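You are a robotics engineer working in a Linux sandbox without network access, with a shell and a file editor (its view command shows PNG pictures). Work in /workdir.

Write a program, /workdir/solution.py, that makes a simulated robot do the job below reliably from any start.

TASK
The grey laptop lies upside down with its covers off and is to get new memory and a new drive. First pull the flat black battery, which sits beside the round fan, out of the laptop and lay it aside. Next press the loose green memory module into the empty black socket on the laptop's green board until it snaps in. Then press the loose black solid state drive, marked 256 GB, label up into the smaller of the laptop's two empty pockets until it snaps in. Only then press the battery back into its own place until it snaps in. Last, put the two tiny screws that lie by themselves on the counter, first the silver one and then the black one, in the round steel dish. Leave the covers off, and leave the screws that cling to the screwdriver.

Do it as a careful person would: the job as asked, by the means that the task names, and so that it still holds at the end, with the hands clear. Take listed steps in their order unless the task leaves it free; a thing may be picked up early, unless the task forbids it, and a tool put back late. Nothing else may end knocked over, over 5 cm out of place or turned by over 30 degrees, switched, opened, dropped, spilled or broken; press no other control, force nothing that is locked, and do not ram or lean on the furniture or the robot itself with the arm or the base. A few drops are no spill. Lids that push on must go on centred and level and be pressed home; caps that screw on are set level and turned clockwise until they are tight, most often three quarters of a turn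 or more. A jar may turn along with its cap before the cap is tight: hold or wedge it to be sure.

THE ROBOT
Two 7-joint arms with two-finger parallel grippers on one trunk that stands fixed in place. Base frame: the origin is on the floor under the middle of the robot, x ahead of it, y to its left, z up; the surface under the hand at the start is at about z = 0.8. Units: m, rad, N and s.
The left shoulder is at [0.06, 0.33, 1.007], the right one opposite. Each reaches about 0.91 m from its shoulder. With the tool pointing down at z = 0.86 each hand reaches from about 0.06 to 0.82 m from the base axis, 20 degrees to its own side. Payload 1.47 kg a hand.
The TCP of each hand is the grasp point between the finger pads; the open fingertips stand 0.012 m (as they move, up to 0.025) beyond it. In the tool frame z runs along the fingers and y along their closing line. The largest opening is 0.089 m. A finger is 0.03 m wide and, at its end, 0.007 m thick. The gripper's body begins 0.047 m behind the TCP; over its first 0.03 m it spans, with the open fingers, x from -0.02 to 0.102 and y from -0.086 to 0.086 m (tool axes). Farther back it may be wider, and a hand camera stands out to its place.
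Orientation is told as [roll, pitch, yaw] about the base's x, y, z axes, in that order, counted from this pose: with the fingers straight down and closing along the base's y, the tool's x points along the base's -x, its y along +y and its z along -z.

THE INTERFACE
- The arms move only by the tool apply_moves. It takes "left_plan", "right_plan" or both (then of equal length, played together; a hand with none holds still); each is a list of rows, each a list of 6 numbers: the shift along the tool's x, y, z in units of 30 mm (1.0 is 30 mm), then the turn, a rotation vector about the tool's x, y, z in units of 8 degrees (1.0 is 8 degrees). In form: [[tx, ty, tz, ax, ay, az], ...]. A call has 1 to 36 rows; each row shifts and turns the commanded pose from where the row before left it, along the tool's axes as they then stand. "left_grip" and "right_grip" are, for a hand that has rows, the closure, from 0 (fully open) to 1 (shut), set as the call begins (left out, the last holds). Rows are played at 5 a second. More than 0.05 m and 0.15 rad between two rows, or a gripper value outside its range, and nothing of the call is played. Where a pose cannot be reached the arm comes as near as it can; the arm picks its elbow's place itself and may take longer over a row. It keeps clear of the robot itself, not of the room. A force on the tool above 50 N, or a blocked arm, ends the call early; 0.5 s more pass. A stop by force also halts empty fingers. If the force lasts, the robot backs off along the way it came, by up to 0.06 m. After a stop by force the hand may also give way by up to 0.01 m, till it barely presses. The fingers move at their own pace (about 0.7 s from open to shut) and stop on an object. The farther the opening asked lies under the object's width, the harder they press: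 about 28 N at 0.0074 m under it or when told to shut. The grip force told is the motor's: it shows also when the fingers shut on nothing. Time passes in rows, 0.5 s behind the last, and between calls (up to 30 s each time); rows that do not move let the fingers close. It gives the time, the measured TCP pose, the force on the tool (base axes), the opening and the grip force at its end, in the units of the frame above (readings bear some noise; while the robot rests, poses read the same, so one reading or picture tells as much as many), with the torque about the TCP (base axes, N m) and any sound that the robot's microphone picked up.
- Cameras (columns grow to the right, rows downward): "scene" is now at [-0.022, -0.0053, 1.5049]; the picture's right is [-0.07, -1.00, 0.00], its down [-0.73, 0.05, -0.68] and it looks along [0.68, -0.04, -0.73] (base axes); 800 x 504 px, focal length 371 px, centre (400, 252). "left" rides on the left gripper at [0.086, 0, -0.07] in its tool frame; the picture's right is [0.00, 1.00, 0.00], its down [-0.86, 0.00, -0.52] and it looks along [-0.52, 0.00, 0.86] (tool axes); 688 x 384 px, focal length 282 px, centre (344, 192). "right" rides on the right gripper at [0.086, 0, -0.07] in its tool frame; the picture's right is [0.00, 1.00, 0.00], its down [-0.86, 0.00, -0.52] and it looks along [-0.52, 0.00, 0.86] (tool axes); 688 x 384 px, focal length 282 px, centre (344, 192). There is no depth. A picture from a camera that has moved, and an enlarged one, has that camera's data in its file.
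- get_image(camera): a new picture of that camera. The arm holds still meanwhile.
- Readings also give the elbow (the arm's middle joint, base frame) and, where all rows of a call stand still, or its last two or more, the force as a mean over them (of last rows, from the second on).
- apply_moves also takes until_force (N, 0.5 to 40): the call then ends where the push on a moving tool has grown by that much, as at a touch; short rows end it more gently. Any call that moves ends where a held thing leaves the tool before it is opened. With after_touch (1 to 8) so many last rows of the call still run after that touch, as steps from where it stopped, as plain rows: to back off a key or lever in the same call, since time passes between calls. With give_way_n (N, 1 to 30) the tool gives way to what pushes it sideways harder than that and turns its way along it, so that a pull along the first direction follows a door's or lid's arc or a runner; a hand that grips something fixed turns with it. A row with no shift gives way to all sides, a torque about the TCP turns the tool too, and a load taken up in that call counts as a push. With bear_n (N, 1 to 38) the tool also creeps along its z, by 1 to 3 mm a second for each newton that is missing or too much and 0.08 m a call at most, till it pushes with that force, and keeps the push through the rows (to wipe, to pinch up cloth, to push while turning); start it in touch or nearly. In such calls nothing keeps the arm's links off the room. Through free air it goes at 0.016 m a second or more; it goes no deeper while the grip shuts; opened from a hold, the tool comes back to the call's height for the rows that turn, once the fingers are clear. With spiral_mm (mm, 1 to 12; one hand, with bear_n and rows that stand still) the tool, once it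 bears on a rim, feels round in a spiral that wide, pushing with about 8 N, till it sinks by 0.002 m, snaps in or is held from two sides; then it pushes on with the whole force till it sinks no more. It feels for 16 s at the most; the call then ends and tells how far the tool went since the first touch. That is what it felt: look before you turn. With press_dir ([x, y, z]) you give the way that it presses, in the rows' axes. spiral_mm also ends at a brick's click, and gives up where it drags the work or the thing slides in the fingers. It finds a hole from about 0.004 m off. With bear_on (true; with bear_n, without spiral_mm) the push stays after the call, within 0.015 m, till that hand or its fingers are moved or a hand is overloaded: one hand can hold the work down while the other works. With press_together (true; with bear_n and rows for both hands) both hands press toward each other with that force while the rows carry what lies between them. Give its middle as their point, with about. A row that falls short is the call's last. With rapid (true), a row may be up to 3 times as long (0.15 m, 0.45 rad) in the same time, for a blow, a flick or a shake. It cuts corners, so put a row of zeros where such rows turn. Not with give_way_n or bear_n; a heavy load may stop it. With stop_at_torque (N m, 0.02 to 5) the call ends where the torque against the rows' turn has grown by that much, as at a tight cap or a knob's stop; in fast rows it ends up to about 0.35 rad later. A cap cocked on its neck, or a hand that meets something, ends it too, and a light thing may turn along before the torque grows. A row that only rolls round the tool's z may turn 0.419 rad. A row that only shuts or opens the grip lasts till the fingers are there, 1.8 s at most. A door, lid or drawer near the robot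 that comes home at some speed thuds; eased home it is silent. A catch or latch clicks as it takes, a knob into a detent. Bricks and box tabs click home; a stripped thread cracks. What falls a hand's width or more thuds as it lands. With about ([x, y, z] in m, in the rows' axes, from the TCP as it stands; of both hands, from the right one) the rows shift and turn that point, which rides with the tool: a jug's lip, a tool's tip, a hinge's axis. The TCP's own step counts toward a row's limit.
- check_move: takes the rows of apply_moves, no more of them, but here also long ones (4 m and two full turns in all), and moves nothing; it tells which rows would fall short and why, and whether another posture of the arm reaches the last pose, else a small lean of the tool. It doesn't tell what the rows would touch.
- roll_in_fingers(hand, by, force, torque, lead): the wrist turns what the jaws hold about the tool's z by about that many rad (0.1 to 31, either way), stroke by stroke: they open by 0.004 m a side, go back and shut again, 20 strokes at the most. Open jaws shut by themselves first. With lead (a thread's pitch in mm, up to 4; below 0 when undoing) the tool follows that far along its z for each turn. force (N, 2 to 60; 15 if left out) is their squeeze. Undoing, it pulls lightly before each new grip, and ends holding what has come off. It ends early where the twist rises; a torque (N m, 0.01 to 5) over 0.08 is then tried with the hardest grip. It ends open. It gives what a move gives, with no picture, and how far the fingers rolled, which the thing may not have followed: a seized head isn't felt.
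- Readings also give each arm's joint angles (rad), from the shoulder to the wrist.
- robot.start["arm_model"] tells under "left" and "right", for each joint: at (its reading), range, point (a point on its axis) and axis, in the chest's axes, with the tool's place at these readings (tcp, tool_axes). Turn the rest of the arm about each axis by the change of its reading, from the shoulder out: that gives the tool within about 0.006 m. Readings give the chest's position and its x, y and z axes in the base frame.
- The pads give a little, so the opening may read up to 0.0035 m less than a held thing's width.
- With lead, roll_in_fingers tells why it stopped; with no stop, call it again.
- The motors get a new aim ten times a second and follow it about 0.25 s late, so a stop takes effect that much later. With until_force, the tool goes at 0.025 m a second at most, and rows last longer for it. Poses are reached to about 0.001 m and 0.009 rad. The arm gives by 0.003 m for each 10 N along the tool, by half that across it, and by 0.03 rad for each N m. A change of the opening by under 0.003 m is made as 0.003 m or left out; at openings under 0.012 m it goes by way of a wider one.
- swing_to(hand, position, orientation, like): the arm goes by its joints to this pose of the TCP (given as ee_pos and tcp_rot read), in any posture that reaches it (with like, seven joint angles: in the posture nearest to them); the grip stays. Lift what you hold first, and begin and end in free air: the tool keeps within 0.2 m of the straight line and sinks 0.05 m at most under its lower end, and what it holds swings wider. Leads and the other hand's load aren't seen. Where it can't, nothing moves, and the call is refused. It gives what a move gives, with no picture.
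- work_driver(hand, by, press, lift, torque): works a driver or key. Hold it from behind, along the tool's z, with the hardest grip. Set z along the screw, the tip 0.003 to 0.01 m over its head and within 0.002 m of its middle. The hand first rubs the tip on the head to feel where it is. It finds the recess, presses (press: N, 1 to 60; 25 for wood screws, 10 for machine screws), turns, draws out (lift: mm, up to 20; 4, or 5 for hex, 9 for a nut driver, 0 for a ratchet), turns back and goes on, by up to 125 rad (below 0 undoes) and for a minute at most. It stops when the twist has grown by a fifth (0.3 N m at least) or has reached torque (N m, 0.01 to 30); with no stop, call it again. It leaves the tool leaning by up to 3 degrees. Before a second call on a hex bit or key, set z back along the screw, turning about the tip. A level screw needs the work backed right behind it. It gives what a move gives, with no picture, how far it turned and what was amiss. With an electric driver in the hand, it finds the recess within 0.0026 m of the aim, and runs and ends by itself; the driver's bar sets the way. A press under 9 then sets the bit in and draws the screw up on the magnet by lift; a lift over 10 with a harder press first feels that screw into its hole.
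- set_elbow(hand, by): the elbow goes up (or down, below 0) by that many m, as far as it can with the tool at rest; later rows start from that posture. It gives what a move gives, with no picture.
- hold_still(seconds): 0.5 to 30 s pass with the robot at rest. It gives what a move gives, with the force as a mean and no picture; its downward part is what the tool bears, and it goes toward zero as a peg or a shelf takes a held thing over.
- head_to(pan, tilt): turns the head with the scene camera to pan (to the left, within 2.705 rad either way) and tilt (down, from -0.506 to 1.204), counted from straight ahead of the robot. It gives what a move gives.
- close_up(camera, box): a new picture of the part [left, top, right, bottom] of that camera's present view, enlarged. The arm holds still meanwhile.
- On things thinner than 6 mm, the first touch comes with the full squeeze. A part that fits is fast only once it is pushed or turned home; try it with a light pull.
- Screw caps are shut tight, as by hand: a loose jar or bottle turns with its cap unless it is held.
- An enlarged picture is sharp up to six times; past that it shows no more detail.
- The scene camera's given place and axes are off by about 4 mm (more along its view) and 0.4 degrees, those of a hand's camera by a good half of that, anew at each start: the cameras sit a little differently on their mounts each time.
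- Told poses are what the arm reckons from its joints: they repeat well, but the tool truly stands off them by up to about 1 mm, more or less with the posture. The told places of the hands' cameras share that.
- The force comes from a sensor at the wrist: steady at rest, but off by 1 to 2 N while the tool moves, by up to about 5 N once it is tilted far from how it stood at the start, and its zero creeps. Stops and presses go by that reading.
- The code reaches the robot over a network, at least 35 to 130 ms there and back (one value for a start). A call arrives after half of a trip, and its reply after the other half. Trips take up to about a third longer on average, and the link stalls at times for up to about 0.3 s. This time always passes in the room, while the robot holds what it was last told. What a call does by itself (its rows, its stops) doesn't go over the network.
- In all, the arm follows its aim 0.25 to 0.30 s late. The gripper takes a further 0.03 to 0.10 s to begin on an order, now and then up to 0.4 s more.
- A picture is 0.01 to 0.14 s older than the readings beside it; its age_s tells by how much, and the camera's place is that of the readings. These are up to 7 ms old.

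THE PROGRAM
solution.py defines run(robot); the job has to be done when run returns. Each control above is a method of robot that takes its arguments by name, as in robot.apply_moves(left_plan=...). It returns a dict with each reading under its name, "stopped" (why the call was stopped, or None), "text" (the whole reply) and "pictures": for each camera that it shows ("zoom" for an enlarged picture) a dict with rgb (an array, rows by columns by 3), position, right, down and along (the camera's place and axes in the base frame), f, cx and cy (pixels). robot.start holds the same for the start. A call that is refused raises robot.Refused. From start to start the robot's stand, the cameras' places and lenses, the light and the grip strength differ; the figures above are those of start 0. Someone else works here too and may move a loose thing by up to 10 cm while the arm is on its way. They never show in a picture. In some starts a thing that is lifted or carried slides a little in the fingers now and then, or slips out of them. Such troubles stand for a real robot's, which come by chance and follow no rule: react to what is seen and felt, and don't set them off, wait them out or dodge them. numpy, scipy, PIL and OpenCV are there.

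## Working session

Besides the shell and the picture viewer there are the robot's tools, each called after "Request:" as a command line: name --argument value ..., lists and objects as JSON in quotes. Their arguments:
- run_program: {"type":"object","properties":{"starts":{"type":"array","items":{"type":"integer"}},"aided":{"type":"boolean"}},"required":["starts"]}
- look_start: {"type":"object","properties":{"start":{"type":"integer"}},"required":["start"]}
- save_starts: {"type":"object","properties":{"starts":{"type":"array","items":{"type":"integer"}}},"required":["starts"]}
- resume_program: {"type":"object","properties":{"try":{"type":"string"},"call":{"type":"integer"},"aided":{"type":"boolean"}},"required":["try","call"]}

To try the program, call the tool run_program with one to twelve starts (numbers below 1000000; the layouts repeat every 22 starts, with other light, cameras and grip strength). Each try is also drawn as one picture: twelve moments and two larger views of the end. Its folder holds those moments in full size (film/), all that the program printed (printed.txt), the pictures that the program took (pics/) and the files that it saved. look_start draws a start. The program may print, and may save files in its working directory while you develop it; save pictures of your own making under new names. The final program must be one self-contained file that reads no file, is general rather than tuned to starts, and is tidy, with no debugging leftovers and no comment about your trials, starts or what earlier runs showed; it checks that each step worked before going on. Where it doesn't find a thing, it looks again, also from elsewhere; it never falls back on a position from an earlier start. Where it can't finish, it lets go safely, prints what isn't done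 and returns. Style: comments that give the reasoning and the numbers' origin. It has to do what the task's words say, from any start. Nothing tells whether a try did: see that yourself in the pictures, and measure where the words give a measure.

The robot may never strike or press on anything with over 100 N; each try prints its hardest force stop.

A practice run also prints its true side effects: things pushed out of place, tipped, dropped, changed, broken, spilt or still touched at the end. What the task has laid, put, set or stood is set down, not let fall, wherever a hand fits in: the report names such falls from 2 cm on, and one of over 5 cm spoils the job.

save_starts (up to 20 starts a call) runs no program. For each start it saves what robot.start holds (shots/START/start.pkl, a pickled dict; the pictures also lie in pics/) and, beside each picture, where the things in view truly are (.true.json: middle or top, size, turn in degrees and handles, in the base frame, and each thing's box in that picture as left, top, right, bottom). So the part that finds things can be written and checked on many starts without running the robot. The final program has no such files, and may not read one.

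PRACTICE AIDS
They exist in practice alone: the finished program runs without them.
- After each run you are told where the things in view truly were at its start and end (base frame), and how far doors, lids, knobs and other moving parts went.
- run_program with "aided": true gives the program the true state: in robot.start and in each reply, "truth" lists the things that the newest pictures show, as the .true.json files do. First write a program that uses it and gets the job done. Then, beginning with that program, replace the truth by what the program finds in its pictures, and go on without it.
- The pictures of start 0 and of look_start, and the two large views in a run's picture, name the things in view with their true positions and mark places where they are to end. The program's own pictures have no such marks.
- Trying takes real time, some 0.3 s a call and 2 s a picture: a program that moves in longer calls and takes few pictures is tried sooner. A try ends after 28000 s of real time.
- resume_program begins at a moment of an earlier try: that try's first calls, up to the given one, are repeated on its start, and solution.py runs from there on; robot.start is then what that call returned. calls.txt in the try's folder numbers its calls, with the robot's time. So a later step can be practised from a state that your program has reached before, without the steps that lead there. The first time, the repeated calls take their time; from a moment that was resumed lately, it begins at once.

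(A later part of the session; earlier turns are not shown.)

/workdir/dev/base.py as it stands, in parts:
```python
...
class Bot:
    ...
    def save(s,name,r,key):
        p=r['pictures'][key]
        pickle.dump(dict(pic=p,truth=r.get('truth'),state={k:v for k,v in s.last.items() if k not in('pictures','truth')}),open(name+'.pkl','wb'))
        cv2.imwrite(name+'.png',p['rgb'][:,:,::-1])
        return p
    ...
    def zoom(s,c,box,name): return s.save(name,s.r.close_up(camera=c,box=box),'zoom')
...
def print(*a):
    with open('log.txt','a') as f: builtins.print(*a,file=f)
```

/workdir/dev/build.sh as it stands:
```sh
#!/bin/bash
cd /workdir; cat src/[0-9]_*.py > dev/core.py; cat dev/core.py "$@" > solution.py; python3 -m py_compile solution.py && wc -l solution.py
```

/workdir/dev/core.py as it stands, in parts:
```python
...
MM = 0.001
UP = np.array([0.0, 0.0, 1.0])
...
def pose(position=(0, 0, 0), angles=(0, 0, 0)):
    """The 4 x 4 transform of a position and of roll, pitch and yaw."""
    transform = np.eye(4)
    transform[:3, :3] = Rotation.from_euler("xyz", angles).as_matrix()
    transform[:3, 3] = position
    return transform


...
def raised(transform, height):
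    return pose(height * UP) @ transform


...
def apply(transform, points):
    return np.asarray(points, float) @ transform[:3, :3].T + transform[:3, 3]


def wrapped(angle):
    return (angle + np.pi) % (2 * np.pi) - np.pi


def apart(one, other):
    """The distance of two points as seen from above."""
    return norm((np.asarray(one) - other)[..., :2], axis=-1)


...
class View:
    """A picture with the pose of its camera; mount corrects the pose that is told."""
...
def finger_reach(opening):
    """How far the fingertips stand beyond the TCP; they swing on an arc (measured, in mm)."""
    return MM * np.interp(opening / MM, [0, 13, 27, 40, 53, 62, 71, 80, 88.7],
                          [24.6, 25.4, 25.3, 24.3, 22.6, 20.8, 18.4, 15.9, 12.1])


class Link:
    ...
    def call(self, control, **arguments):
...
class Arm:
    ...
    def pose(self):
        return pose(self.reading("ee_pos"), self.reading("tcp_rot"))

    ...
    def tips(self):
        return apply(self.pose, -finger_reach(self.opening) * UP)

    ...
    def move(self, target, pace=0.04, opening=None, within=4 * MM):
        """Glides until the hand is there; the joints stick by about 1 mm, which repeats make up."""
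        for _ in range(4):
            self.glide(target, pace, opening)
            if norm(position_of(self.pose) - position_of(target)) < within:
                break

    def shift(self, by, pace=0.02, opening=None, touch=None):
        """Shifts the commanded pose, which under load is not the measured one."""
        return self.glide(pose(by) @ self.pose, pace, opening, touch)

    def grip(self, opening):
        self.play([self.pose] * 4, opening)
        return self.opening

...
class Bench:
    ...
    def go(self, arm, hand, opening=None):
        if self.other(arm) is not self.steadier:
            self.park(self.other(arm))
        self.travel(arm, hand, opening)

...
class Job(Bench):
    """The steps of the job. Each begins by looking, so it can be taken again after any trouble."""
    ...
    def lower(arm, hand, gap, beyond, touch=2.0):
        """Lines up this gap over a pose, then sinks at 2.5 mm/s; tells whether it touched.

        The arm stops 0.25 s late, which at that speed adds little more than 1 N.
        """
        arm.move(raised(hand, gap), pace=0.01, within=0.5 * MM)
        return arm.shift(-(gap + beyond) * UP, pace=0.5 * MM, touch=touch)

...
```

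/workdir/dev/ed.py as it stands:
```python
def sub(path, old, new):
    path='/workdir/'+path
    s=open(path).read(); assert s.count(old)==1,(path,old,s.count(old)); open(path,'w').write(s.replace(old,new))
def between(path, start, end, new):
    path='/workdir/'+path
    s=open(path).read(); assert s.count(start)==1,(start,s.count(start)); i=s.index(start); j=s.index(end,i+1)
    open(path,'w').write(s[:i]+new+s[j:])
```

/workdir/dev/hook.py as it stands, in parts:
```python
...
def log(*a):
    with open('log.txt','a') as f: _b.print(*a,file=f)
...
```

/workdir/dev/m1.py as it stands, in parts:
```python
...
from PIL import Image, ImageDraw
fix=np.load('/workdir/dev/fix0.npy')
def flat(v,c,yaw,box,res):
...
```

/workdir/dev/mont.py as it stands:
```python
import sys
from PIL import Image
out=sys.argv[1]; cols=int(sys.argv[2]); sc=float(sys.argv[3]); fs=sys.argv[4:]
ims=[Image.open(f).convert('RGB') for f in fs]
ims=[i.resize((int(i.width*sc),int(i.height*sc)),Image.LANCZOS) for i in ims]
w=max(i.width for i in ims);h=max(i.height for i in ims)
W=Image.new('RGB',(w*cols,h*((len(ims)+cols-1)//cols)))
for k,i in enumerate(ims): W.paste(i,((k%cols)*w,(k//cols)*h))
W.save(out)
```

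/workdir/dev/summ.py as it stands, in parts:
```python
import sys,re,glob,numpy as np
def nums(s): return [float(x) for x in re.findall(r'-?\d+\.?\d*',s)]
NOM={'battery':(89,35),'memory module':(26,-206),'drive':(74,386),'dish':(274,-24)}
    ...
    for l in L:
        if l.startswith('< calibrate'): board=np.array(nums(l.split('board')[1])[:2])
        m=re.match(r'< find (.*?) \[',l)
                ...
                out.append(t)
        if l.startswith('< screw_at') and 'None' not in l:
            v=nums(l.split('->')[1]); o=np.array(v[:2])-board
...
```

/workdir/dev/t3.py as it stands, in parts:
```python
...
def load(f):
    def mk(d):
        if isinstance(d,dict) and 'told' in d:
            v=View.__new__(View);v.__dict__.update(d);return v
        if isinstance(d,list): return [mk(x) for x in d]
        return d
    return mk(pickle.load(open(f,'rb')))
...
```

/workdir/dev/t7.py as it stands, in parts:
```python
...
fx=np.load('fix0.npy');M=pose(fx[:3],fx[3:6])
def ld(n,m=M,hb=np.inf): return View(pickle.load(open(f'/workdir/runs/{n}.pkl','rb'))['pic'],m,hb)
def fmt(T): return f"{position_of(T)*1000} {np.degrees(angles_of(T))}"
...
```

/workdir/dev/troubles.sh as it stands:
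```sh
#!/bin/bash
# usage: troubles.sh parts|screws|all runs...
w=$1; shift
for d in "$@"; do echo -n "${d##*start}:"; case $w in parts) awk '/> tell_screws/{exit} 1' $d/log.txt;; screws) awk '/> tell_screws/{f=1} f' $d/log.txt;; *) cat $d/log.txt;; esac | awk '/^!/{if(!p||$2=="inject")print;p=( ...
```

```bash
cd /workdir; cat > dev/tails/pinch1.py <<'EOF'

def screws(reply): return [t for t in reply['truth'] if t['name']=='laptop screw']
def tipshot(arm):
    full=np.array(arm.lens["rgb"].shape[1::-1]);seen=apply(inv(arm.pose@arm.camera),arm.tips)
    m=np.array([arm.lens["cx"],arm.lens["cy"]])+arm.lens["f"]*seen[:2]/seen[2];h=full/12
    r=arm.link.call("close_up",camera=arm.name,box=[int(e) for e in(*(m-h),*(m+h))])
    return screws(r)
def run(robot):
    job=Job(robot)
    lap=[t for t in robot.start['truth'] if t['name']=='laptop'][0]['centre']
    off=np.array(lap)-(0.454,0.027,0.816);off[2]=0
    for arm,p,yaw in [(job.arms[0],np.array([.570,-.240,.802]),np.pi+.087),(job.arms[1],np.array([.431,.228,.8]),np.pi/2+.087)]:
        p=p+off
        hand=pose(p+finger_reach(.017)*UP,(0,0,yaw))
        job.go(arm,raised(hand,.035),.017)
        job.lower(arm,hand,.01,.004);print(arm.tips*1000,tipshot(arm))
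        arm.shift(.0008*UP);arm.grip(0);print(arm.tips*1000,arm.opening,arm.force,tipshot(arm))
        arm.shift(.02*UP);print(arm.tips*1000,arm.opening,tipshot(arm))
        arm.grip(.013);print(arm.opening,tipshot(arm))
EOF
dev/build.sh dev/hook.py dev/tails/pinch1.py
```

```text
1338 solution.py
```

Request:
run_program --starts '[119]' --aided true

```text
start 119: the program ran to its end; ended at 49 s after 31 calls; force stops 0; side effects: none; picture: runs/019_start119/film.png
truly, at the start (base frame, m): laptop middle [0.454, 0.027, 0.816], turned -85.0 degrees; steel parts dish middle [0.69, -0.07, 0.822], turned -90.0 degrees; cooling fan middle [0.513, -0.102, 0.818], turned to -0.0 degrees (shut 0.0, open 360.0); eight gigabyte memory module middle [0.442, -0.252, 0.804], turned -99.0 degrees; laptop battery middle [0.505, -0.011, 0.818], turned -85.0 degrees; laptop lid middle [0.453, 0.027, 0.805], turned to -0.0 degrees (shut 0.0, open 135.0); cross-head screwdriver middle [0.371, -0.277, 0.81], turned -91.0 degrees; solid state drive middle [0.49, 0.34, 0.803], turned -90.0 degrees; swivel cap middle [0.369, -0.397, 0.81], turned to 0.0 degrees (shut 0.0, open 360.0)
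truly, at the end (base frame, m): laptop middle [0.454, 0.027, 0.816], turned -85.0 degrees; laptop screw middle [0.414, 0.226, 0.802], turned -90.0 degrees; steel parts dish middle [0.69, -0.07, 0.822], turned -90.0 degrees; solid state drive middle [0.49, 0.34, 0.803], turned -90.0 degrees; laptop lid middle [0.453, 0.027, 0.805], turned to -0.0 degrees (shut 0.0, open 135.0); laptop battery middle [0.505, -0.011, 0.818], turned -85.0 degrees; swivel cap middle [0.369, -0.397, 0.81], turned to 0.0 degrees (shut 0.0, open 360.0); anti-slip mat middle [0.507, -0.489, 0.801], its own corners [[0.367, 0.073, 0.801], [0.349, -1.047, 0.801], [0.647, -1.051, 0.801], [0.665, 0.068, 0.801]], 100% lying open; cross-head screwdriver middle [0.371, -0.277, 0.81], turned -91.0 degrees; adapter box middle [0.683, 0.174, 0.655], turned -89.0 degrees; adapter box middle [0.689, 0.298, 0.655], turned -88.0 degrees; cooling fan middle [0.513, -0.102, 0.818], turned to -0.0 degrees (shut 0.0, open 360.0); tester screwdriver middle [0.541, -0.723, 0.809], turned -91.0 degrees; adapter box middle [0.698, 0.055, 0.655], turned -92.0 degrees; adapter box middle [0.699, 0.418, 0.655], turned -93.0 degrees; eight gigabyte memory module middle [0.442, -0.252, 0.804], turned -99.0 degrees
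truly, parts that move: cooling fan turns from 0 (shut) to 360 (open) degrees: -0 at the start, -0 to -0 on the way, -0 at the end; laptop lid turns from 0 (shut) to 135 (open) degrees: -0 at the start, -0 to -0 on the way, -0 at the end; swivel cap turns from 0 (shut) to 360 (open) degrees: 0 at the start, 0 to 0 on the way, 0 at the end; disc tray slides from 0 (shut) to 115 (open) mm: 0 at the start, 0 to 0 on the way, 0 at the end
[ 570.  -240.1  802.4] [{'name': 'laptop screw', 'centre': [0.57, -0.24, 0.803], 'size': [0.005, 0.004, 0.007], 'yaw': -90.0, 'tilt': 0, 'foot_top_z': [0.8, 0.807]}]
[ 570.1 -240.   803.8] 0.0043 [-0.3 -0.3  0.2] [{'name': 'laptop screw', 'centre': [0.57, -0.24, 0.803], 'size': [0.005, 0.004, 0.007], 'yaw': -90.0, 'tilt': 0, 'foot_top_z': [0.8, 0.807]}]
[ 569.9 -239.9  823.9] 0.0043 [{'name': 'laptop screw', 'centre': [0.57, -0.24, 0.823], 'size': [0.005, 0.004, 0.007], 'yaw': -90.0, 'tilt': 0, 'foot_top_z': [0.82, 0.827]}]
0.0127 [{'name': 'laptop screw', 'centre': [0.57, -0.24, 0.806], 'size': [0.005, 0.004, 0.007], 'yaw': -104.0, 'tilt': 2, 'foot_top_z': [0.802, 0.809]}]
[430.8 227.7 800.2] [{'name': 'laptop screw', 'centre': [0.431, 0.228, 0.803], 'size': [0.005, 0.004, 0.007], 'yaw': -55.0, 'tilt': 180, 'foot_top_z': [0.8, 0.807]}]
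[431.  227.9 802.2] 0.0024 [0.2 0.4 0.2] [{'name': 'laptop screw', 'centre': [0.431, 0.228, 0.804], 'size': [0.005, 0.004, 0.007], 'yaw': -55.0, 'tilt': 179, 'foot_top_z': [0.8, 0.807]}]
[431.  227.7 821.6] 0.0024 [{'name': 'laptop screw', 'centre': [0.431, 0.228, 0.823], 'size': [0.005, 0.004, 0.007], 'yaw': -55.0, 'tilt': 179, 'foot_top_z': [0.82, 0.827]}]
0.0127 [{'name': 'laptop screw', 'centre': [0.414, 0.226, 0.802], 'size': [0.005, 0.004, 0.007], 'yaw': -90.0, 'tilt': 80, 'foot_top_z': [0.798, 0.805]}]
```

```bash
cd /workdir; ls runs/019_start119/pics/*zoom.png; python3 dev/mont.py /tmp/m.png 2 1 $(ls runs/019_start119/pics/*zoom.png | sed -n '1p;3p;5p;7p')
```

```text
runs/019_start119/pics/010_zoom.png
runs/019_start119/pics/013_zoom.png
runs/019_start119/pics/015_zoom.png
runs/019_start119/pics/018_zoom.png
runs/019_start119/pics/030_zoom.png
runs/019_start119/pics/033_zoom.png
runs/019_start119/pics/035_zoom.png
runs/019_start119/pics/038_zoom.png
```

View /tmp/m.png

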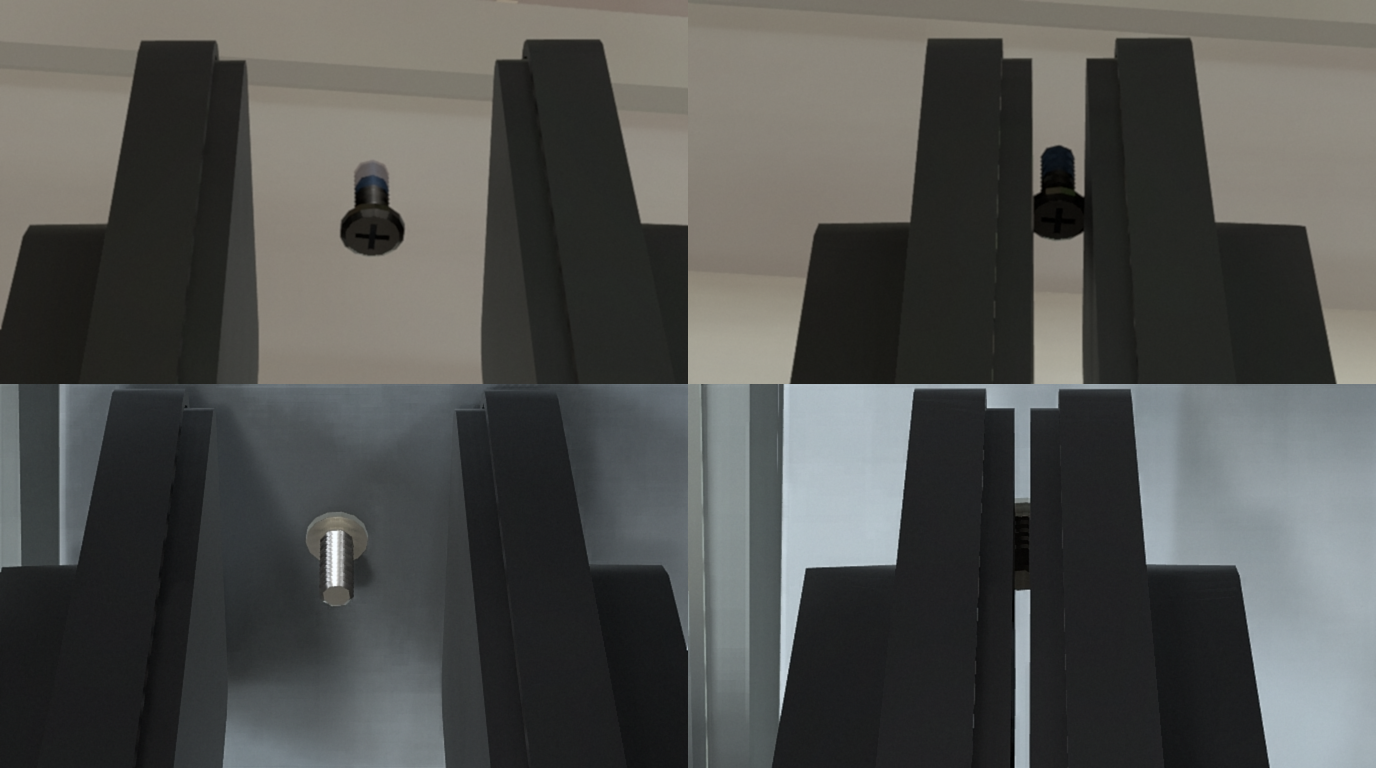

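```bash
cd /workdir && cat > dev/tails/pinch2.py <<'EOF'

def screws(reply): return [t for t in reply['truth'] if t['name']=='laptop screw']
def tipshot(arm,near,zoom=12):
    full=np.array(arm.lens["rgb"].shape[1::-1]);seen=apply(inv(arm.pose@arm.camera),arm.tips)
    m=np.array([arm.lens["cx"],arm.lens["cy"]])+arm.lens["f"]*seen[:2]/seen[2];h=full/zoom
    r=arm.link.call("close_up",camera=arm.name,box=[int(e) for e in(*(m-h),*(m+h))])
    s=[t for t in screws(r) if apart(t['centre'],near)<0.15]
    return s[0] if s else None
def st(t): return 'None' if t is None else f"z{t['centre'][2]*1000:.0f} tilt{t['tilt']}"
def guarded(f):
    try: f();return ''
    except Trouble as t:
        t=str(t); return 'STOP'+t.split('limit at ')[1].split(' ')[0] if 'limit' in t else 'LEFT'
def run(robot):
    job=Job(robot);rng=np.random.default_rng(int(np.asarray(robot.start['pictures']['scene']['rgb'],np.int64).sum()))
    lap=[t for t in robot.start['truth'] if t['name']=='laptop'][0]['centre']
    off=np.array(lap)-(0.454,0.027,0.816);off[2]=0
    # black, impaled
    arm=job.arms[0];p=np.array([.570,-.240,.802])+off
    job.go(arm,pose(p+.06*UP,(0,0,np.pi+.087)),.019)
    for k in range(5):
        side=rng.choice([0,1,2,3])*rng.choice([-1,1]);lift=rng.choice([0.8,1.8]);tgt=rng.choice([0,3])
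        hand=pose(p+finger_reach(.019)*UP,(0,0,np.pi+.087))@pose((0,side*MM,0))
        e0=guarded(lambda:job.lower(arm,hand,.003 if k else .01,.004))
        arm.shift(lift*MM*UP);y=apply(inv(arm.pose),p)[1]*1000
        e1=guarded(lambda:arm.grip(tgt*MM));w=arm.opening;F=arm.force;z=arm.tips[2]
        e2=guarded(lambda:arm.grip(.019));t=tipshot(arm,p)
        log(f"R A k{k} y{y:+.1f} z{z*1000:.1f} tgt{tgt} w{w*1000:.1f} F{F} {e0},{e1},{e2} -> {st(t)}")
        if t is None or t['tilt']>30: break
        p[:2]=t['centre'][:2]
    # lying screws
    for arm,p in [(job.arms[1],np.array([.431,.228,.8])+off)]:
        home=p+(0.13,0.04,0)
        hand=pose(p+finger_reach(.017)*UP,(0,0,np.pi/2+.087))
        job.go(arm,raised(hand,.035),.017);job.lower(arm,hand,.01,.004);arm.shift(.0008*UP);arm.grip(0)
        holding=True
        for k in range(10):
            if holding:
                guarded(lambda:arm.shift(.012*UP))
                guarded(lambda:arm.move(pose(home+.012*UP,(0,0.6 if k==0 else 0,np.pi))@pose(.025*UP),pace=.02));arm.grip(.019)
            arm.move(pose(arm.tips+.06*UP,(0,0,np.pi)),opening=.019)
            t=tipshot(arm,p,3)
            if t is None: log('R lost');break
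            q=np.array([*t['centre'][:2],.8]);rel=rng.choice([0,45,90]);lift=rng.choice([-2.5,-1,0]);tgt=rng.choice([0,1.5])
            yaw=np.radians(t['yaw']+rel);yaw=np.pi+wrapped(2*yaw)/2
            hand=pose(q+finger_reach(.019)*UP,(0,0,yaw))
            arm.move(raised(hand,.035))
            e0=guarded(lambda:job.lower(arm,hand,.006,.004));z0=arm.tips[2]
            tipshot(arm,p)
            if z0>.802: log('R blocked');break
            if lift: arm.shift(lift*MM*UP)
            e1=guarded(lambda:arm.grip(tgt*MM));w=arm.opening;F=arm.force;z=arm.tips[2]
            e2=guarded(lambda:arm.shift(.008*UP,pace=.004));w2=arm.opening;holding=w2>1.9*MM
            log(f"R B tilt{t['tilt']} rel{rel} lift{lift} tgt{tgt} dz{(z-z0)*1000:+.1f} w{w*1000:.1f}>{w2*1000:.1f} Fz{F[2]} {e0},{e1},{e2} {'OK' if holding else 'miss'}")
EOF
dev/build.sh dev/hook.py dev/tails/pinch2.py
```

```text
1373 solution.py
```

Request:
run_program --starts '[119,112,116,117,120,122]' --aided true

```text
start 119: the program ran to its end; ended at 137 s after 91 calls; force stops 0; side effects: laptop screw was let fall 2 cm into its place; picture: runs/020_start119/film.png
truly, at the start (base frame, m): laptop middle [0.454, 0.027, 0.816], turned -85.0 degrees; steel parts dish middle [0.69, -0.07, 0.822], turned -90.0 degrees; cooling fan middle [0.513, -0.102, 0.818], turned to -0.0 degrees (shut 0.0, open 360.0); eight gigabyte memory module middle [0.442, -0.252, 0.804], turned -99.0 degrees; laptop battery middle [0.505, -0.011, 0.818], turned -85.0 degrees; laptop lid middle [0.453, 0.027, 0.805], turned to -0.0 degrees (shut 0.0, open 135.0); cross-head screwdriver middle [0.371, -0.277, 0.81], turned -91.0 degrees; solid state drive middle [0.49, 0.34, 0.803], turned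 -90.0 degrees; swivel cap middle [0.369, -0.397, 0.81], turned to 0.0 degrees (shut 0.0, open 360.0)
truly, at the end (base frame, m): laptop middle [0.454, 0.027, 0.816], turned -85.0 degrees; laptop screw middle [0.59, 0.27, 0.802], turned 95.0 degrees; steel parts dish middle [0.69, -0.07, 0.822], turned -90.0 degrees; rear left corner screw middle [0.55, 0.2, 0.822], turned -82.0 degrees; solid state drive middle [0.49, 0.34, 0.803], turned -90.0 degrees; swivel cap middle [0.369, -0.397, 0.81], turned to 0.0 degrees (shut 0.0, open 360.0); adapter box middle [0.689, 0.298, 0.655], turned -88.0 degrees; hub box middle [0.516, 0.328, 0.627], turned -95.0 degrees; drive case box middle [0.507, 0.193, 0.625], turned -89.0 degrees; adapter box middle [0.683, 0.174, 0.655], turned -89.0 degrees; laptop lid middle [0.453, 0.027, 0.805], turned to -0.0 degrees (shut 0.0, open 135.0); laptop battery middle [0.505, -0.011, 0.818], turned -85.0 degrees; anti-slip mat middle [0.507, -0.489, 0.801], its own corners [[0.367, 0.073, 0.801], [0.349, -1.047, 0.801], [0.647, -1.051, 0.801], [0.665, 0.068, 0.801]], 100% lying open; adapter box middle [0.699, 0.418, 0.655], turned -93.0 degrees; cross-head screwdriver middle [0.371, -0.277, 0.81], turned -91.0 degrees; adapter box middle [0.698, 0.055, 0.655], turned -92.0 degrees
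truly, parts that move: cooling fan turns from 0 (shut) to 360 (open) degrees: -0 at the start, -0 to -0 on the way, -0 at the end; laptop lid turns from 0 (shut) to 135 (open) degrees: -0 at the start, -0 to -0 on the way, -0 at the end; swivel cap turns from 0 (shut) to 360 (open) degrees: 0 at the start, 0 to 0 on the way, 0 at the end; disc tray slides from 0 (shut) to 115 (open) mm: 0 at the start, 0 to 0 on the way, 0 at the end

start 112: the program ran to its end; ended at 233 s after 161 calls; force stops 2, the hardest at 142 N; side effects: none; picture: runs/020_start112/film.png
truly, at the start (base frame, m): laptop middle [0.504, -0.023, 0.816], turned -85.0 degrees; steel parts dish middle [0.74, -0.12, 0.822], turned -90.0 degrees; cooling fan middle [0.563, -0.152, 0.818], turned to -0.0 degrees (shut 0.0, open 360.0); laptop lid middle [0.503, -0.023, 0.805], turned to -0.0 degrees (shut 0.0, open 135.0); laptop battery middle [0.555, -0.061, 0.818], turned -85.0 degrees; eight gigabyte memory module middle [0.492, -0.302, 0.804], turned -99.0 degrees; cross-head screwdriver middle [0.421, -0.327, 0.81], turned -91.0 degrees; solid state drive middle [0.54, 0.29, 0.803], turned -90.0 degrees; swivel cap middle [0.419, -0.447, 0.81], turned to 0.0 degrees (shut 0.0, open 360.0)
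truly, at the end (base frame, m): laptop middle [0.504, -0.023, 0.816], turned -85.0 degrees; laptop screw middle [0.592, 0.218, 0.802], turned -25.0 degrees; steel parts dish middle [0.74, -0.12, 0.822], turned -90.0 degrees; solid state drive middle [0.54, 0.29, 0.803], turned -90.0 degrees; hub box middle [0.566, 0.278, 0.627], turned -95.0 degrees; adapter box middle [0.739, 0.248, 0.655], turned -88.0 degrees; swivel cap middle [0.419, -0.447, 0.81], turned to 0.0 degrees (shut 0.0, open 360.0); laptop lid middle [0.503, -0.023, 0.805], turned to -0.0 degrees (shut 0.0, open 135.0); adapter box middle [0.733, 0.124, 0.655], turned -89.0 degrees; laptop battery middle [0.555, -0.061, 0.818], turned -85.0 degrees; adapter box middle [0.749, 0.368, 0.655], turned -93.0 degrees; cross-head screwdriver middle [0.421, -0.327, 0.81], turned -91.0 degrees; adapter box middle [0.748, 0.005, 0.655], turned -92.0 degrees; anti-slip mat middle [0.557, -0.539, 0.801], its own corners [[0.417, 0.023, 0.801], [0.399, -1.097, 0.801], [0.697, -1.101, 0.801], [0.715, 0.018, 0.801]], 100% lying open; cooling fan middle [0.563, -0.152, 0.818], turned to -0.0 degrees (shut 0.0, open 360.0); adapter box middle [0.73, 0.49, 0.655], turned -88.0 degrees
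truly, parts that move: cooling fan turns from 0 (shut) to 360 (open) degrees: -0 at the start, -0 to -0 on the way, -0 at the end; laptop lid turns from 0 (shut) to 135 (open) degrees: -0 at the start, -0 to -0 on the way, -0 at the end; swivel cap turns from 0 (shut) to 360 (open) degrees: 0 at the start, 0 to 0 on the way, 0 at the end; disc tray slides from 0 (shut) to 115 (open) mm: 0 at the start, 0 to 0 on the way, 0 at the end; middle left sliding door slides from 0 (shut) to 500 (open) mm: 0 at the start, 0 to 0 on the way, 0 at the end

start 116: the program ran to its end; ended at 170 s after 129 calls; force stops 3, the hardest at 73 N; side effects: none; picture: runs/020_start116/film.png
truly, at the start (base frame, m): laptop middle [0.454, 0.027, 0.816], turned -85.0 degrees; steel parts dish middle [0.69, -0.07, 0.822], turned -90.0 degrees; eight gigabyte memory module middle [0.442, -0.252, 0.804], turned -99.0 degrees; cross-head screwdriver middle [0.371, -0.277, 0.81], turned -91.0 degrees; cooling fan middle [0.513, -0.102, 0.818], turned to -0.0 degrees (shut 0.0, open 360.0); swivel cap middle [0.369, -0.397, 0.81], turned to 0.0 degrees (shut 0.0, open 360.0); laptop battery middle [0.505, -0.011, 0.818], turned -85.0 degrees; laptop lid middle [0.453, 0.027, 0.805], turned to -0.0 degrees (shut 0.0, open 135.0); solid state drive middle [0.49, 0.34, 0.803], turned -90.0 degrees; anti-slip mat middle [0.507, -0.489, 0.801], its own corners [[0.367, 0.073, 0.801], [0.349, -1.047, 0.801], [0.647, -1.051, 0.801], [0.665, 0.068, 0.801]], 100% lying open
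truly, at the end (base frame, m): laptop middle [0.454, 0.027, 0.816], turned -85.0 degrees; laptop screw middle [0.579, 0.265, 0.802], turned -125.0 degrees; steel parts dish middle [0.69, -0.07, 0.822], turned -90.0 degrees; rear left corner screw middle [0.55, 0.2, 0.822], turned -82.0 degrees; solid state drive middle [0.49, 0.34, 0.803], turned -90.0 degrees; adapter box middle [0.689, 0.298, 0.655], turned -88.0 degrees; swivel cap middle [0.369, -0.397, 0.81], turned to 0.0 degrees (shut 0.0, open 360.0); hub box middle [0.516, 0.328, 0.627], turned -95.0 degrees; drive case box middle [0.507, 0.193, 0.625], turned -89.0 degrees; adapter box middle [0.683, 0.174, 0.655], turned -89.0 degrees; laptop lid middle [0.453, 0.027, 0.805], turned to -0.0 degrees (shut 0.0, open 135.0); laptop battery middle [0.505, -0.011, 0.818], turned -85.0 degrees; anti-slip mat middle [0.507, -0.489, 0.801], its own corners [[0.367, 0.073, 0.801], [0.349, -1.047, 0.801], [0.647, -1.051, 0.801], [0.665, 0.068, 0.801]], 100% lying open; adapter box middle [0.699, 0.418, 0.655], turned -93.0 degrees; cross-head screwdriver middle [0.371, -0.277, 0.81], turned -91.0 degrees; adapter box middle [0.698, 0.055, 0.655], turned -92.0 degrees
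truly, parts that move: cooling fan turns from 0 (shut) to 360 (open) degrees: -0 at the start, -0 to -0 on the way, -0 at the end; swivel cap turns from 0 (shut) to 360 (open) degrees: 0 at the start, 0 to 0 on the way, 0 at the end; laptop lid turns from 0 (shut) to 135 (open) degrees: -0 at the start, -0 to -0 on the way, -0 at the end; disc tray slides from 0 (shut) to 115 (open) mm: 0 at the start, 0 to 0 on the way, 0 at the end

start 117: the program ran to its end; ended at 50 s after 25 calls; force stops 0; side effects: screw loose was dropped, not set down; laptop screw was let fall 6 cm into its place; picture: runs/020_start117/film.png
truly, at the start (base frame, m): laptop middle [0.504, 0.027, 0.816], turned -85.0 degrees; steel parts dish middle [0.74, -0.07, 0.822], turned -90.0 degrees; laptop lid middle [0.503, 0.027, 0.805], turned to -0.0 degrees (shut 0.0, open 135.0); cooling fan middle [0.563, -0.102, 0.818], turned to -0.0 degrees (shut 0.0, open 360.0); eight gigabyte memory module middle [0.492, -0.252, 0.804], turned -99.0 degrees; cross-head screwdriver middle [0.421, -0.277, 0.81], turned -91.0 degrees; laptop battery middle [0.555, -0.011, 0.818], turned -85.0 degrees; solid state drive middle [0.54, 0.34, 0.803], turned -90.0 degrees; swivel cap middle [0.419, -0.397, 0.81], turned to 0.0 degrees (shut 0.0, open 360.0)
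truly, at the end (base frame, m): laptop middle [0.504, 0.027, 0.816], turned -85.0 degrees; laptop screw middle [0.626, 0.268, 0.802], turned 90.0 degrees; steel parts dish middle [0.74, -0.07, 0.822], turned -90.0 degrees; rear left corner screw middle [0.6, 0.2, 0.822], turned -82.0 degrees; solid state drive middle [0.54, 0.34, 0.803], turned -90.0 degrees; adapter box middle [0.739, 0.298, 0.655], turned -88.0 degrees; hub box middle [0.566, 0.328, 0.627], turned -95.0 degrees; drive case box middle [0.557, 0.193, 0.625], turned -89.0 degrees; adapter box middle [0.733, 0.174, 0.655], turned -89.0 degrees; swivel cap middle [0.419, -0.397, 0.81], turned to 0.0 degrees (shut 0.0, open 360.0); laptop lid middle [0.503, 0.027, 0.805], turned to -0.0 degrees (shut 0.0, open 135.0); laptop battery middle [0.555, -0.011, 0.818], turned -85.0 degrees; adapter box middle [0.749, 0.418, 0.655], turned -93.0 degrees; cross-head screwdriver middle [0.421, -0.277, 0.81], turned -91.0 degrees; anti-slip mat middle [0.557, -0.489, 0.801], its own corners [[0.417, 0.073, 0.801], [0.399, -1.047, 0.801], [0.697, -1.051, 0.801], [0.715, 0.068, 0.801]], 100% lying open; adapter box middle [0.748, 0.055, 0.655], turned -92.0 degrees
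truly, parts that move: laptop lid turns from 0 (shut) to 135 (open) degrees: -0 at the start, -0 to -0 on the way, -0 at the end; cooling fan turns from 0 (shut) to 360 (open) degrees: -0 at the start, -0 to -0 on the way, 0 at the end; swivel cap turns from 0 (shut) to 360 (open) degrees: 0 at the start, 0 to 0 on the way, 0 at the end; disc tray slides from 0 (shut) to 115 (open) mm: 0 at the start, 0 to 0 on the way, 0 at the end; middle left sliding door slides from 0 (shut) to 500 (open) mm: 0 at the start, 0 to 0 on the way, 0 at the end

start 120: the program ran to its end; ended at 51 s after 26 calls; force stops 0; side effects: none; picture: runs/020_start120/film.png
truly, at the start (base frame, m): laptop middle [0.504, 0.027, 0.816], turned -85.0 degrees; steel parts dish middle [0.74, -0.07, 0.822], turned -90.0 degrees; laptop lid middle [0.503, 0.027, 0.805], turned to -0.0 degrees (shut 0.0, open 135.0); cross-head screwdriver middle [0.421, -0.277, 0.81], turned -91.0 degrees; eight gigabyte memory module middle [0.492, -0.252, 0.804], turned -99.0 degrees; cooling fan middle [0.563, -0.102, 0.818], turned to -0.0 degrees (shut 0.0, open 360.0); laptop battery middle [0.555, -0.011, 0.818], turned -85.0 degrees; solid state drive middle [0.54, 0.34, 0.803], turned -90.0 degrees; swivel cap middle [0.419, -0.397, 0.81], turned to 0.0 degrees (shut 0.0, open 360.0)
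truly, at the end (base frame, m): laptop middle [0.504, 0.027, 0.816], turned -85.0 degrees; laptop screw middle [0.626, 0.269, 0.802], turned 110.0 degrees; steel parts dish middle [0.74, -0.07, 0.822], turned -90.0 degrees; rear left corner screw middle [0.6, 0.2, 0.822], turned -82.0 degrees; solid state drive middle [0.54, 0.34, 0.803], turned -90.0 degrees; adapter box middle [0.739, 0.298, 0.655], turned -88.0 degrees; hub box middle [0.566, 0.328, 0.627], turned -95.0 degrees; drive case box middle [0.557, 0.193, 0.625], turned -89.0 degrees; adapter box middle [0.733, 0.174, 0.655], turned -89.0 degrees; swivel cap middle [0.419, -0.397, 0.81], turned to 0.0 degrees (shut 0.0, open 360.0); laptop lid middle [0.503, 0.027, 0.805], turned to -0.0 degrees (shut 0.0, open 135.0); laptop battery middle [0.555, -0.011, 0.818], turned -85.0 degrees; adapter box middle [0.749, 0.418, 0.655], turned -93.0 degrees; cross-head screwdriver middle [0.421, -0.277, 0.81], turned -91.0 degrees; anti-slip mat middle [0.557, -0.489, 0.801], its own corners [[0.417, 0.073, 0.801], [0.399, -1.046, 0.801], [0.697, -1.051, 0.801], [0.715, 0.068, 0.801]], 100% lying open; adapter box middle [0.748, 0.055, 0.655], turned -92.0 degrees
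truly, parts that move: laptop lid turns from 0 (shut) to 135 (open) degrees: -0 at the start, -0 to -0 on the way, -0 at the end; cooling fan turns from 0 (shut) to 360 (open) degrees: -0 at the start, -0 to -0 on the way, -0 at the end; swivel cap turns from 0 (shut) to 360 (open) degrees: 0 at the start, 0 to 0 on the way, 0 at the end; disc tray slides from 0 (shut) to 115 (open) mm: 0 at the start, 0 to 0 on the way, 0 at the end; middle left sliding door slides from 0 (shut) to 500 (open) mm: 0 at the start, 0 to 0 on the way, 0 at the end

start 122: the program ran to its end; ended at 59 s after 34 calls; force stops 1, the hardest at 79 N; side effects: none; picture: runs/020_start122/film.png
truly, at the start (base frame, m): laptop middle [0.454, 0.027, 0.816], turned -85.0 degrees; steel parts dish middle [0.69, -0.07, 0.822], turned -90.0 degrees; laptop lid middle [0.453, 0.027, 0.805], turned to -0.0 degrees (shut 0.0, open 135.0); cooling fan middle [0.513, -0.102, 0.818], turned to -0.0 degrees (shut 0.0, open 360.0); eight gigabyte memory module middle [0.442, -0.252, 0.804], turned -99.0 degrees; solid state drive middle [0.49, 0.34, 0.803], turned -90.0 degrees; cross-head screwdriver middle [0.371, -0.277, 0.81], turned -91.0 degrees; laptop battery middle [0.505, -0.011, 0.818], turned -85.0 degrees; swivel cap middle [0.369, -0.397, 0.81], turned to 0.0 degrees (shut 0.0, open 360.0)
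truly, at the end (base frame, m): laptop middle [0.454, 0.027, 0.816], turned -85.0 degrees; laptop screw middle [0.582, 0.267, 0.802], turned 96.0 degrees; steel parts dish middle [0.69, -0.07, 0.822], turned -90.0 degrees; rear left corner screw middle [0.55, 0.2, 0.822], turned -82.0 degrees; solid state drive middle [0.49, 0.34, 0.803], turned -90.0 degrees; swivel cap middle [0.369, -0.396, 0.81], turned to 0.0 degrees (shut 0.0, open 360.0); adapter box middle [0.689, 0.298, 0.655], turned -88.0 degrees; hub box middle [0.516, 0.328, 0.627], turned -95.0 degrees; drive case box middle [0.507, 0.193, 0.625], turned -89.0 degrees; adapter box middle [0.683, 0.174, 0.655], turned -89.0 degrees; laptop lid middle [0.453, 0.027, 0.805], turned to -0.0 degrees (shut 0.0, open 135.0); laptop battery middle [0.505, -0.011, 0.818], turned -85.0 degrees; anti-slip mat middle [0.507, -0.488, 0.801], its own corners [[0.367, 0.073, 0.801], [0.349, -1.045, 0.801], [0.647, -1.05, 0.801], [0.664, 0.068, 0.801]], 100% lying open; adapter box middle [0.699, 0.418, 0.655], turned -93.0 degrees; cross-head screwdriver middle [0.372, -0.277, 0.81], turned -91.0 degrees; adapter box middle [0.698, 0.055, 0.655], turned -92.0 degrees
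truly, parts that move: laptop lid turns from 0 (shut) to 135 (open) degrees: -0 at the start, -0 to -0 on the way, -0 at the end; cooling fan turns from 0 (shut) to 360 (open) degrees: -0 at the start, -0 to -0 on the way, -0 at the end; swivel cap turns from 0 (shut) to 360 (open) degrees: 0 at the start, 0 to 0 on the way, 0 at the end; disc tray slides from 0 (shut) to 115 (open) mm: 0 at the start, 0 to 0 on the way, 0 at the end
```

```bash
cd /workdir
for d in runs/020_*; do echo == $d; grep "^R" $d/log.txt | cut -c3-; done
```

```text
== runs/020_start112
A k0 y+2.2 z806.1 tgt3 w2.3 F[ 0.3 -0.6  1.3] ,STOP142, -> z804 tilt6
A k1 y-1.3 z806.5 tgt3 w4.0 F[ 0.   0.3 -0.2] ,, -> z802 tilt80
B tilt80 rel0 lift-1.0 tgt0.0 dz+3.6 w0.0>0.0 Fz2.0 ,STOP50, miss
B tilt80 rel45 lift-1.0 tgt0.0 dz+2.1 w3.6>3.6 Fz5.8 ,, OK
B tilt80 rel45 lift-2.5 tgt0.0 dz+0.4 w4.3>4.0 Fz4.6 ,, OK
B tilt80 rel90 lift-1.0 tgt1.5 dz+3.2 w0.0>0.0 Fz6.5 ,, miss
B tilt81 rel90 lift0.0 tgt0.0 dz+0.4 w4.0>4.0 Fz0.4 ,, OK
B tilt180 rel90 lift0.0 tgt0.0 dz+0.6 w2.3>2.3 Fz0.5 ,, OK
B tilt80 rel0 lift-1.0 tgt0.0 dz+3.4 w0.0>0.0 Fz7.8 ,, miss
B tilt81 rel0 lift-1.0 tgt1.5 dz+2.9 w0.0>0.0 Fz6.9 ,, miss
B tilt81 rel45 lift-1.0 tgt0.0 dz+0.0 w4.0>4.0 Fz1.8 ,, OK
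B tilt80 rel0 lift-1.0 tgt1.5 dz-0.1 w0.0>0.0 Fz0.8 ,, miss
== runs/020_start116
A k0 y+1.1 z806.7 tgt0 w0.0 F[ 0.2 -0.3  2.4] ,STOP73, -> z804 tilt15
A k1 y+1.3 z804.4 tgt3 w4.0 F[-0.1  0.   0.2] ,, -> z806 tilt175
B tilt80 rel45 lift-2.5 tgt0.0 dz+0.8 w4.0>4.0 Fz5.2 ,, OK
B tilt180 rel90 lift0.0 tgt1.5 dz+0.6 w2.3>2.3 Fz-0.1 ,, OK
B tilt80 rel90 lift-1.0 tgt1.5 dz+3.8 w0.0>0.0 Fz3.3 ,STOP50, miss
B tilt81 rel45 lift-1.0 tgt0.0 dz+0.7 w4.0>4.0 Fz0.5 ,STOP50, OK
B tilt180 rel90 lift0.0 tgt1.5 dz+0.6 w2.3>2.3 Fz-0.2 ,, OK
B tilt80 rel90 lift-2.5 tgt0.0 dz+0.4 w4.0>4.0 Fz3.9 ,, OK
B tilt80 rel90 lift-1.0 tgt1.5 dz-0.0 w4.4>4.4 Fz1.7 ,, OK
lost
== runs/020_start117
A k0 y-2.6 z806.0 tgt3 w3.7 F[0.3 0.9 3.1] ,, -> None
lost
== runs/020_start119
A k0 y+2.3 z803.2 tgt3 w3.6 F[-0.3  0.1  0.3] ,, -> z804 tilt80
B tilt180 rel90 lift-1.0 tgt0.0 dz+0.4 w2.4>2.4 Fz2.8 ,, OK
B tilt180 rel90 lift-2.5 tgt0.0 dz+0.3 w2.4>2.4 Fz6.0 ,, OK
B tilt80 rel45 lift-1.0 tgt1.5 dz+2.9 w0.0>0.0 Fz7.4 ,, miss
B tilt80 rel0 lift-1.0 tgt0.0 dz-0.1 w7.2>7.2 Fz2.1 ,, OK
B tilt80 rel90 lift0.0 tgt1.5 dz+0.5 w4.1>4.1 Fz0.4 ,, OK
lost
== runs/020_start120
A k0 y+3.1 z803.0 tgt0 w0.0 F[ 0.   0.1 -0.1] ,, -> None
lost
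== runs/020_start122
A k0 y+3.1 z807.8 tgt3 w4.3 F[-1.1 -0.7  2.3] ,STOP79, -> z803 tilt3
A k1 y-0.2 z806.8 tgt0 w0.0 F[-0.1  0.1  0.4] ,, -> z803 tilt109
lost
```

```bash
cd /workdir; cat > dev/pics.py <<'EOF'
import json,glob,os,re,sys,numpy as np
sys.path.insert(0,'/workdir/dev')
from core import *
from PIL import Image
def nums(s): return [float(x) for x in re.findall(r'-?\d+\.?\d*',s)]
class Run:
    """zoom pictures of a run by call number"""
    def __init__(s,d):
        s.d=d='/workdir/runs/'+d;s.L=open(d+'/log.txt').read().split('\n')
        fs=sorted(glob.glob(d+'/pics/*zoom.json'),key=lambda f:int(os.path.basename(f).split('_')[0]))
        calls=[(int(m[1]),m[2]) for l in s.L for m in [re.match(r"  #(\d+) close_up \{'camera': '(\w+)'",l)] if m]
        assert len(calls)==len(fs),(len(calls),len(fs))
        s.file={c:(f,cam) for (c,cam),f in zip(calls,fs)};s.calls=[c for c,_ in calls]
        s.mount={}
        for l in s.L:
            if l.startswith('> calibrate'): a=l.split()[2]
            if l.startswith('< calibrate'): v=nums(l);s.mount[a]=pose(np.array(v[:3])*MM,np.radians(v[3:6]))
    def view(s,c,fingers=False):
        f,cam=s.file[c];j=json.load(open(f));j['rgb']=np.array(Image.open(f[:-5]+'.png').convert('RGB'))
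        return View(j,s.mount.get(cam,np.eye(4)),np.inf if fingers or cam=='scene' else 0.125)
    def after(s,c,n,**k): return [s.view(x,**k) for x in s.calls if x>c and s.calls.index(x)<s.calls.index(min(y for y in s.calls if y>c))+n]
def sheet(ims,cols,path,scale=1):
    ims=[np.uint8(np.clip(np.dstack([i]*3) if i.ndim==2 else i,0,255)) for i in ims]
    h=max(i.shape[0] for i in ims)+2;w=max(i.shape[1] for i in ims)+2
    S=np.zeros((h*-(-len(ims)//cols),w*cols,3),np.uint8)
    for k,i in enumerate(ims): S[k//cols*h:k//cols*h+i.shape[0],k%cols*w:k%cols*w+i.shape[1]]=i
    Image.fromarray(cv2.resize(S,None,fx=scale,fy=scale,interpolation=cv2.INTER_AREA)).save(path)
EOF
for s in 122 112 119 115; do echo == $s; awk '/! inject screw/{f=1} f' runs/018_start$s/log.txt | grep "^T laptop screw\|^< screw_at\|^> screw_at" | paste -sd' ' | sed 's/> screw_at *//g; s/< screw_at//g; s/  */ /g; s/ 80[34]\.[0-9]* *\]/]/g; s/array//g; s/ -> None/ no;/g' | cut -c1-800; done
```

```text
== 122
T laptop screw [647. 61.] {'tilt': 81} @532 [651.9 76.6 847. ] no; @571 [647.1 61.] no; @583 [525.9 213.4] no; @595 [664.5 9.4] no; @607 [744.9 -9.8] no; @620 [601.5 -37.4] no; @713 [646.2 60.1] no; @725 [449.4 207.3] no; @737 [ 663. -155.9] no; @750 [ 660.6 -419.1] no; @762 [ 369.4 -289.5] no; @784 [ 663. -201.5] no; @796 [355.8 204.1] no; @830 [651.9 76.6 847. ] no; @870 [646.5 60.4] no; @882 [526.5 212.8] no; @894 [663.9 7.6] no; @991 [ 663. -156.7] no; @1004 [ 659.8 -419.1] no; @1016 [646.2 60.9] no; @1029 [ 663. -202.3] no; @1042 [448.6 209.7] no; @1055 [ 369.4 -289.5] no; @1078 [501.4 220.9] no; @1102 [651.9 76.6 847. ] no; @1141 [646.5 61.6] no; @1153 [526.5 212.8] no; @1165 [602.1 -37.4] no; @1178 [662.1 9.4] no; @1274 [ 662.2 -155.9] no; @1287 [646.2 60.1] no; @1300 [ 660.6 -419.1
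== 112
@556 T laptop screw [671. 124. 802.] {'tilt': 80} [672.5 129. 846.7] -> (([671.7, 125.8,]), 132) @591 [671.7 125.8] -> (([671.8, 125. ,]), 132) @627 T laptop screw [660. 139. 802.] {'tilt': 81} [671.8 125.] no; @664 [523. 157.4] no; @676 [659.8 140.] no; @688 [568.6 189.2] no; @782 [660.1 139.2] no; @794 [ 712.9 -206.4] no; @807 [713.7 -39.2] no; @819 [ 708.9 -469.6] no; @831 [ 705.7 -522.4] no; @843 [ 712.9 -253.6] no; @855 [551.3 171.2] no; @879 [671.8 125.] no; @916 [521.8 157.4] no; @928 [659.8 139.4] no; @940 [568. 188.] no; @1034 [660.9 140.8] no; @1046 [ 712.1 -206.4] no; @1059 [713.7 -39.2] no; @1071 [ 708.9 -469.6] no; @1083 [ 705.7 -522.4] no; @1095 [ 712.9 -252.8] no; @1107 [499.3 158.4] no; @1131 [671.8 125.] no; @1168 [659.8 140.6] no; @1180 [568. 188.6] no; @1192 [715. 18.2] 
== 119
T laptop screw [659. 41. 806.] {'tilt': 177} @563 [659.4 40.1 854. ] -> (([659.2, 41.3,]), 160) T laptop screw [667. -57. 857.] {'tilt': 171} T laptop screw [667. -57. 819.] {'tilt': 179} @608 [ 568.7 -238.4] -> (([ 569.5, -238.4,]), 65) @631 [ 569.5 -238.4] -> (([ 570.6, -239.3,]), 55) @653 T laptop screw [ 575. -244.] {'tilt': 9} [ 570.6 -239.3] -> (([ 574.5, -242.6,]), 86) @676 [ 574.5 -242.6] no; T laptop screw [ 618. -256.] {'tilt': 89} @713 [ 617.7 -256.4] -> (([ 618.2, -256. ,]), 68) @736 [ 618.2 -256.] -> (([ 617.4, -255.1,]), 66) @757 T laptop screw [ 617. -252.] {'tilt': 79} [ 617.4 -255.1] -> (([ 616.4, -252.7,]), 60) @781 T laptop screw [ 607. -232. 802.] {'tilt': 80} [ 616.4 -252.7] no; @818 [ 612.2 -315.7] no; @830 [ 607.4 -233.5] no; @842 [ 660.8 -360.1] no; @854 [ 726.2 -22
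== 115
T laptop screw [717. 5.] {'tilt': 67} @605 [706.1 8. 845.1] no; @644 [ 815.9 -142.] no; @657 [717.5 5.6] -> (([715.1, 5.8,]), 140) @681 [715.1 5.8] -> (([714.6, 5.5,]), 138) @705 [714.6 5.5] -> (([714.6, 5.5,]), 143) @729 [714.6 5.5] -> (([715.1, 5.8,]), 148) @753 [715.1 5.8] -> (([715.5, 5.8,]), 132) @777 [715.5 5.8] -> (([715.1, 5.8,]), 136) @801 [715.1 5.8] -> (([715.1, 5.8,]), 141) @825 [715.1 5.8] -> (([715.1, 5.8,]), 134) @849 [715.1 5.8] -> (([715.1, 5.8,]), 148)
```

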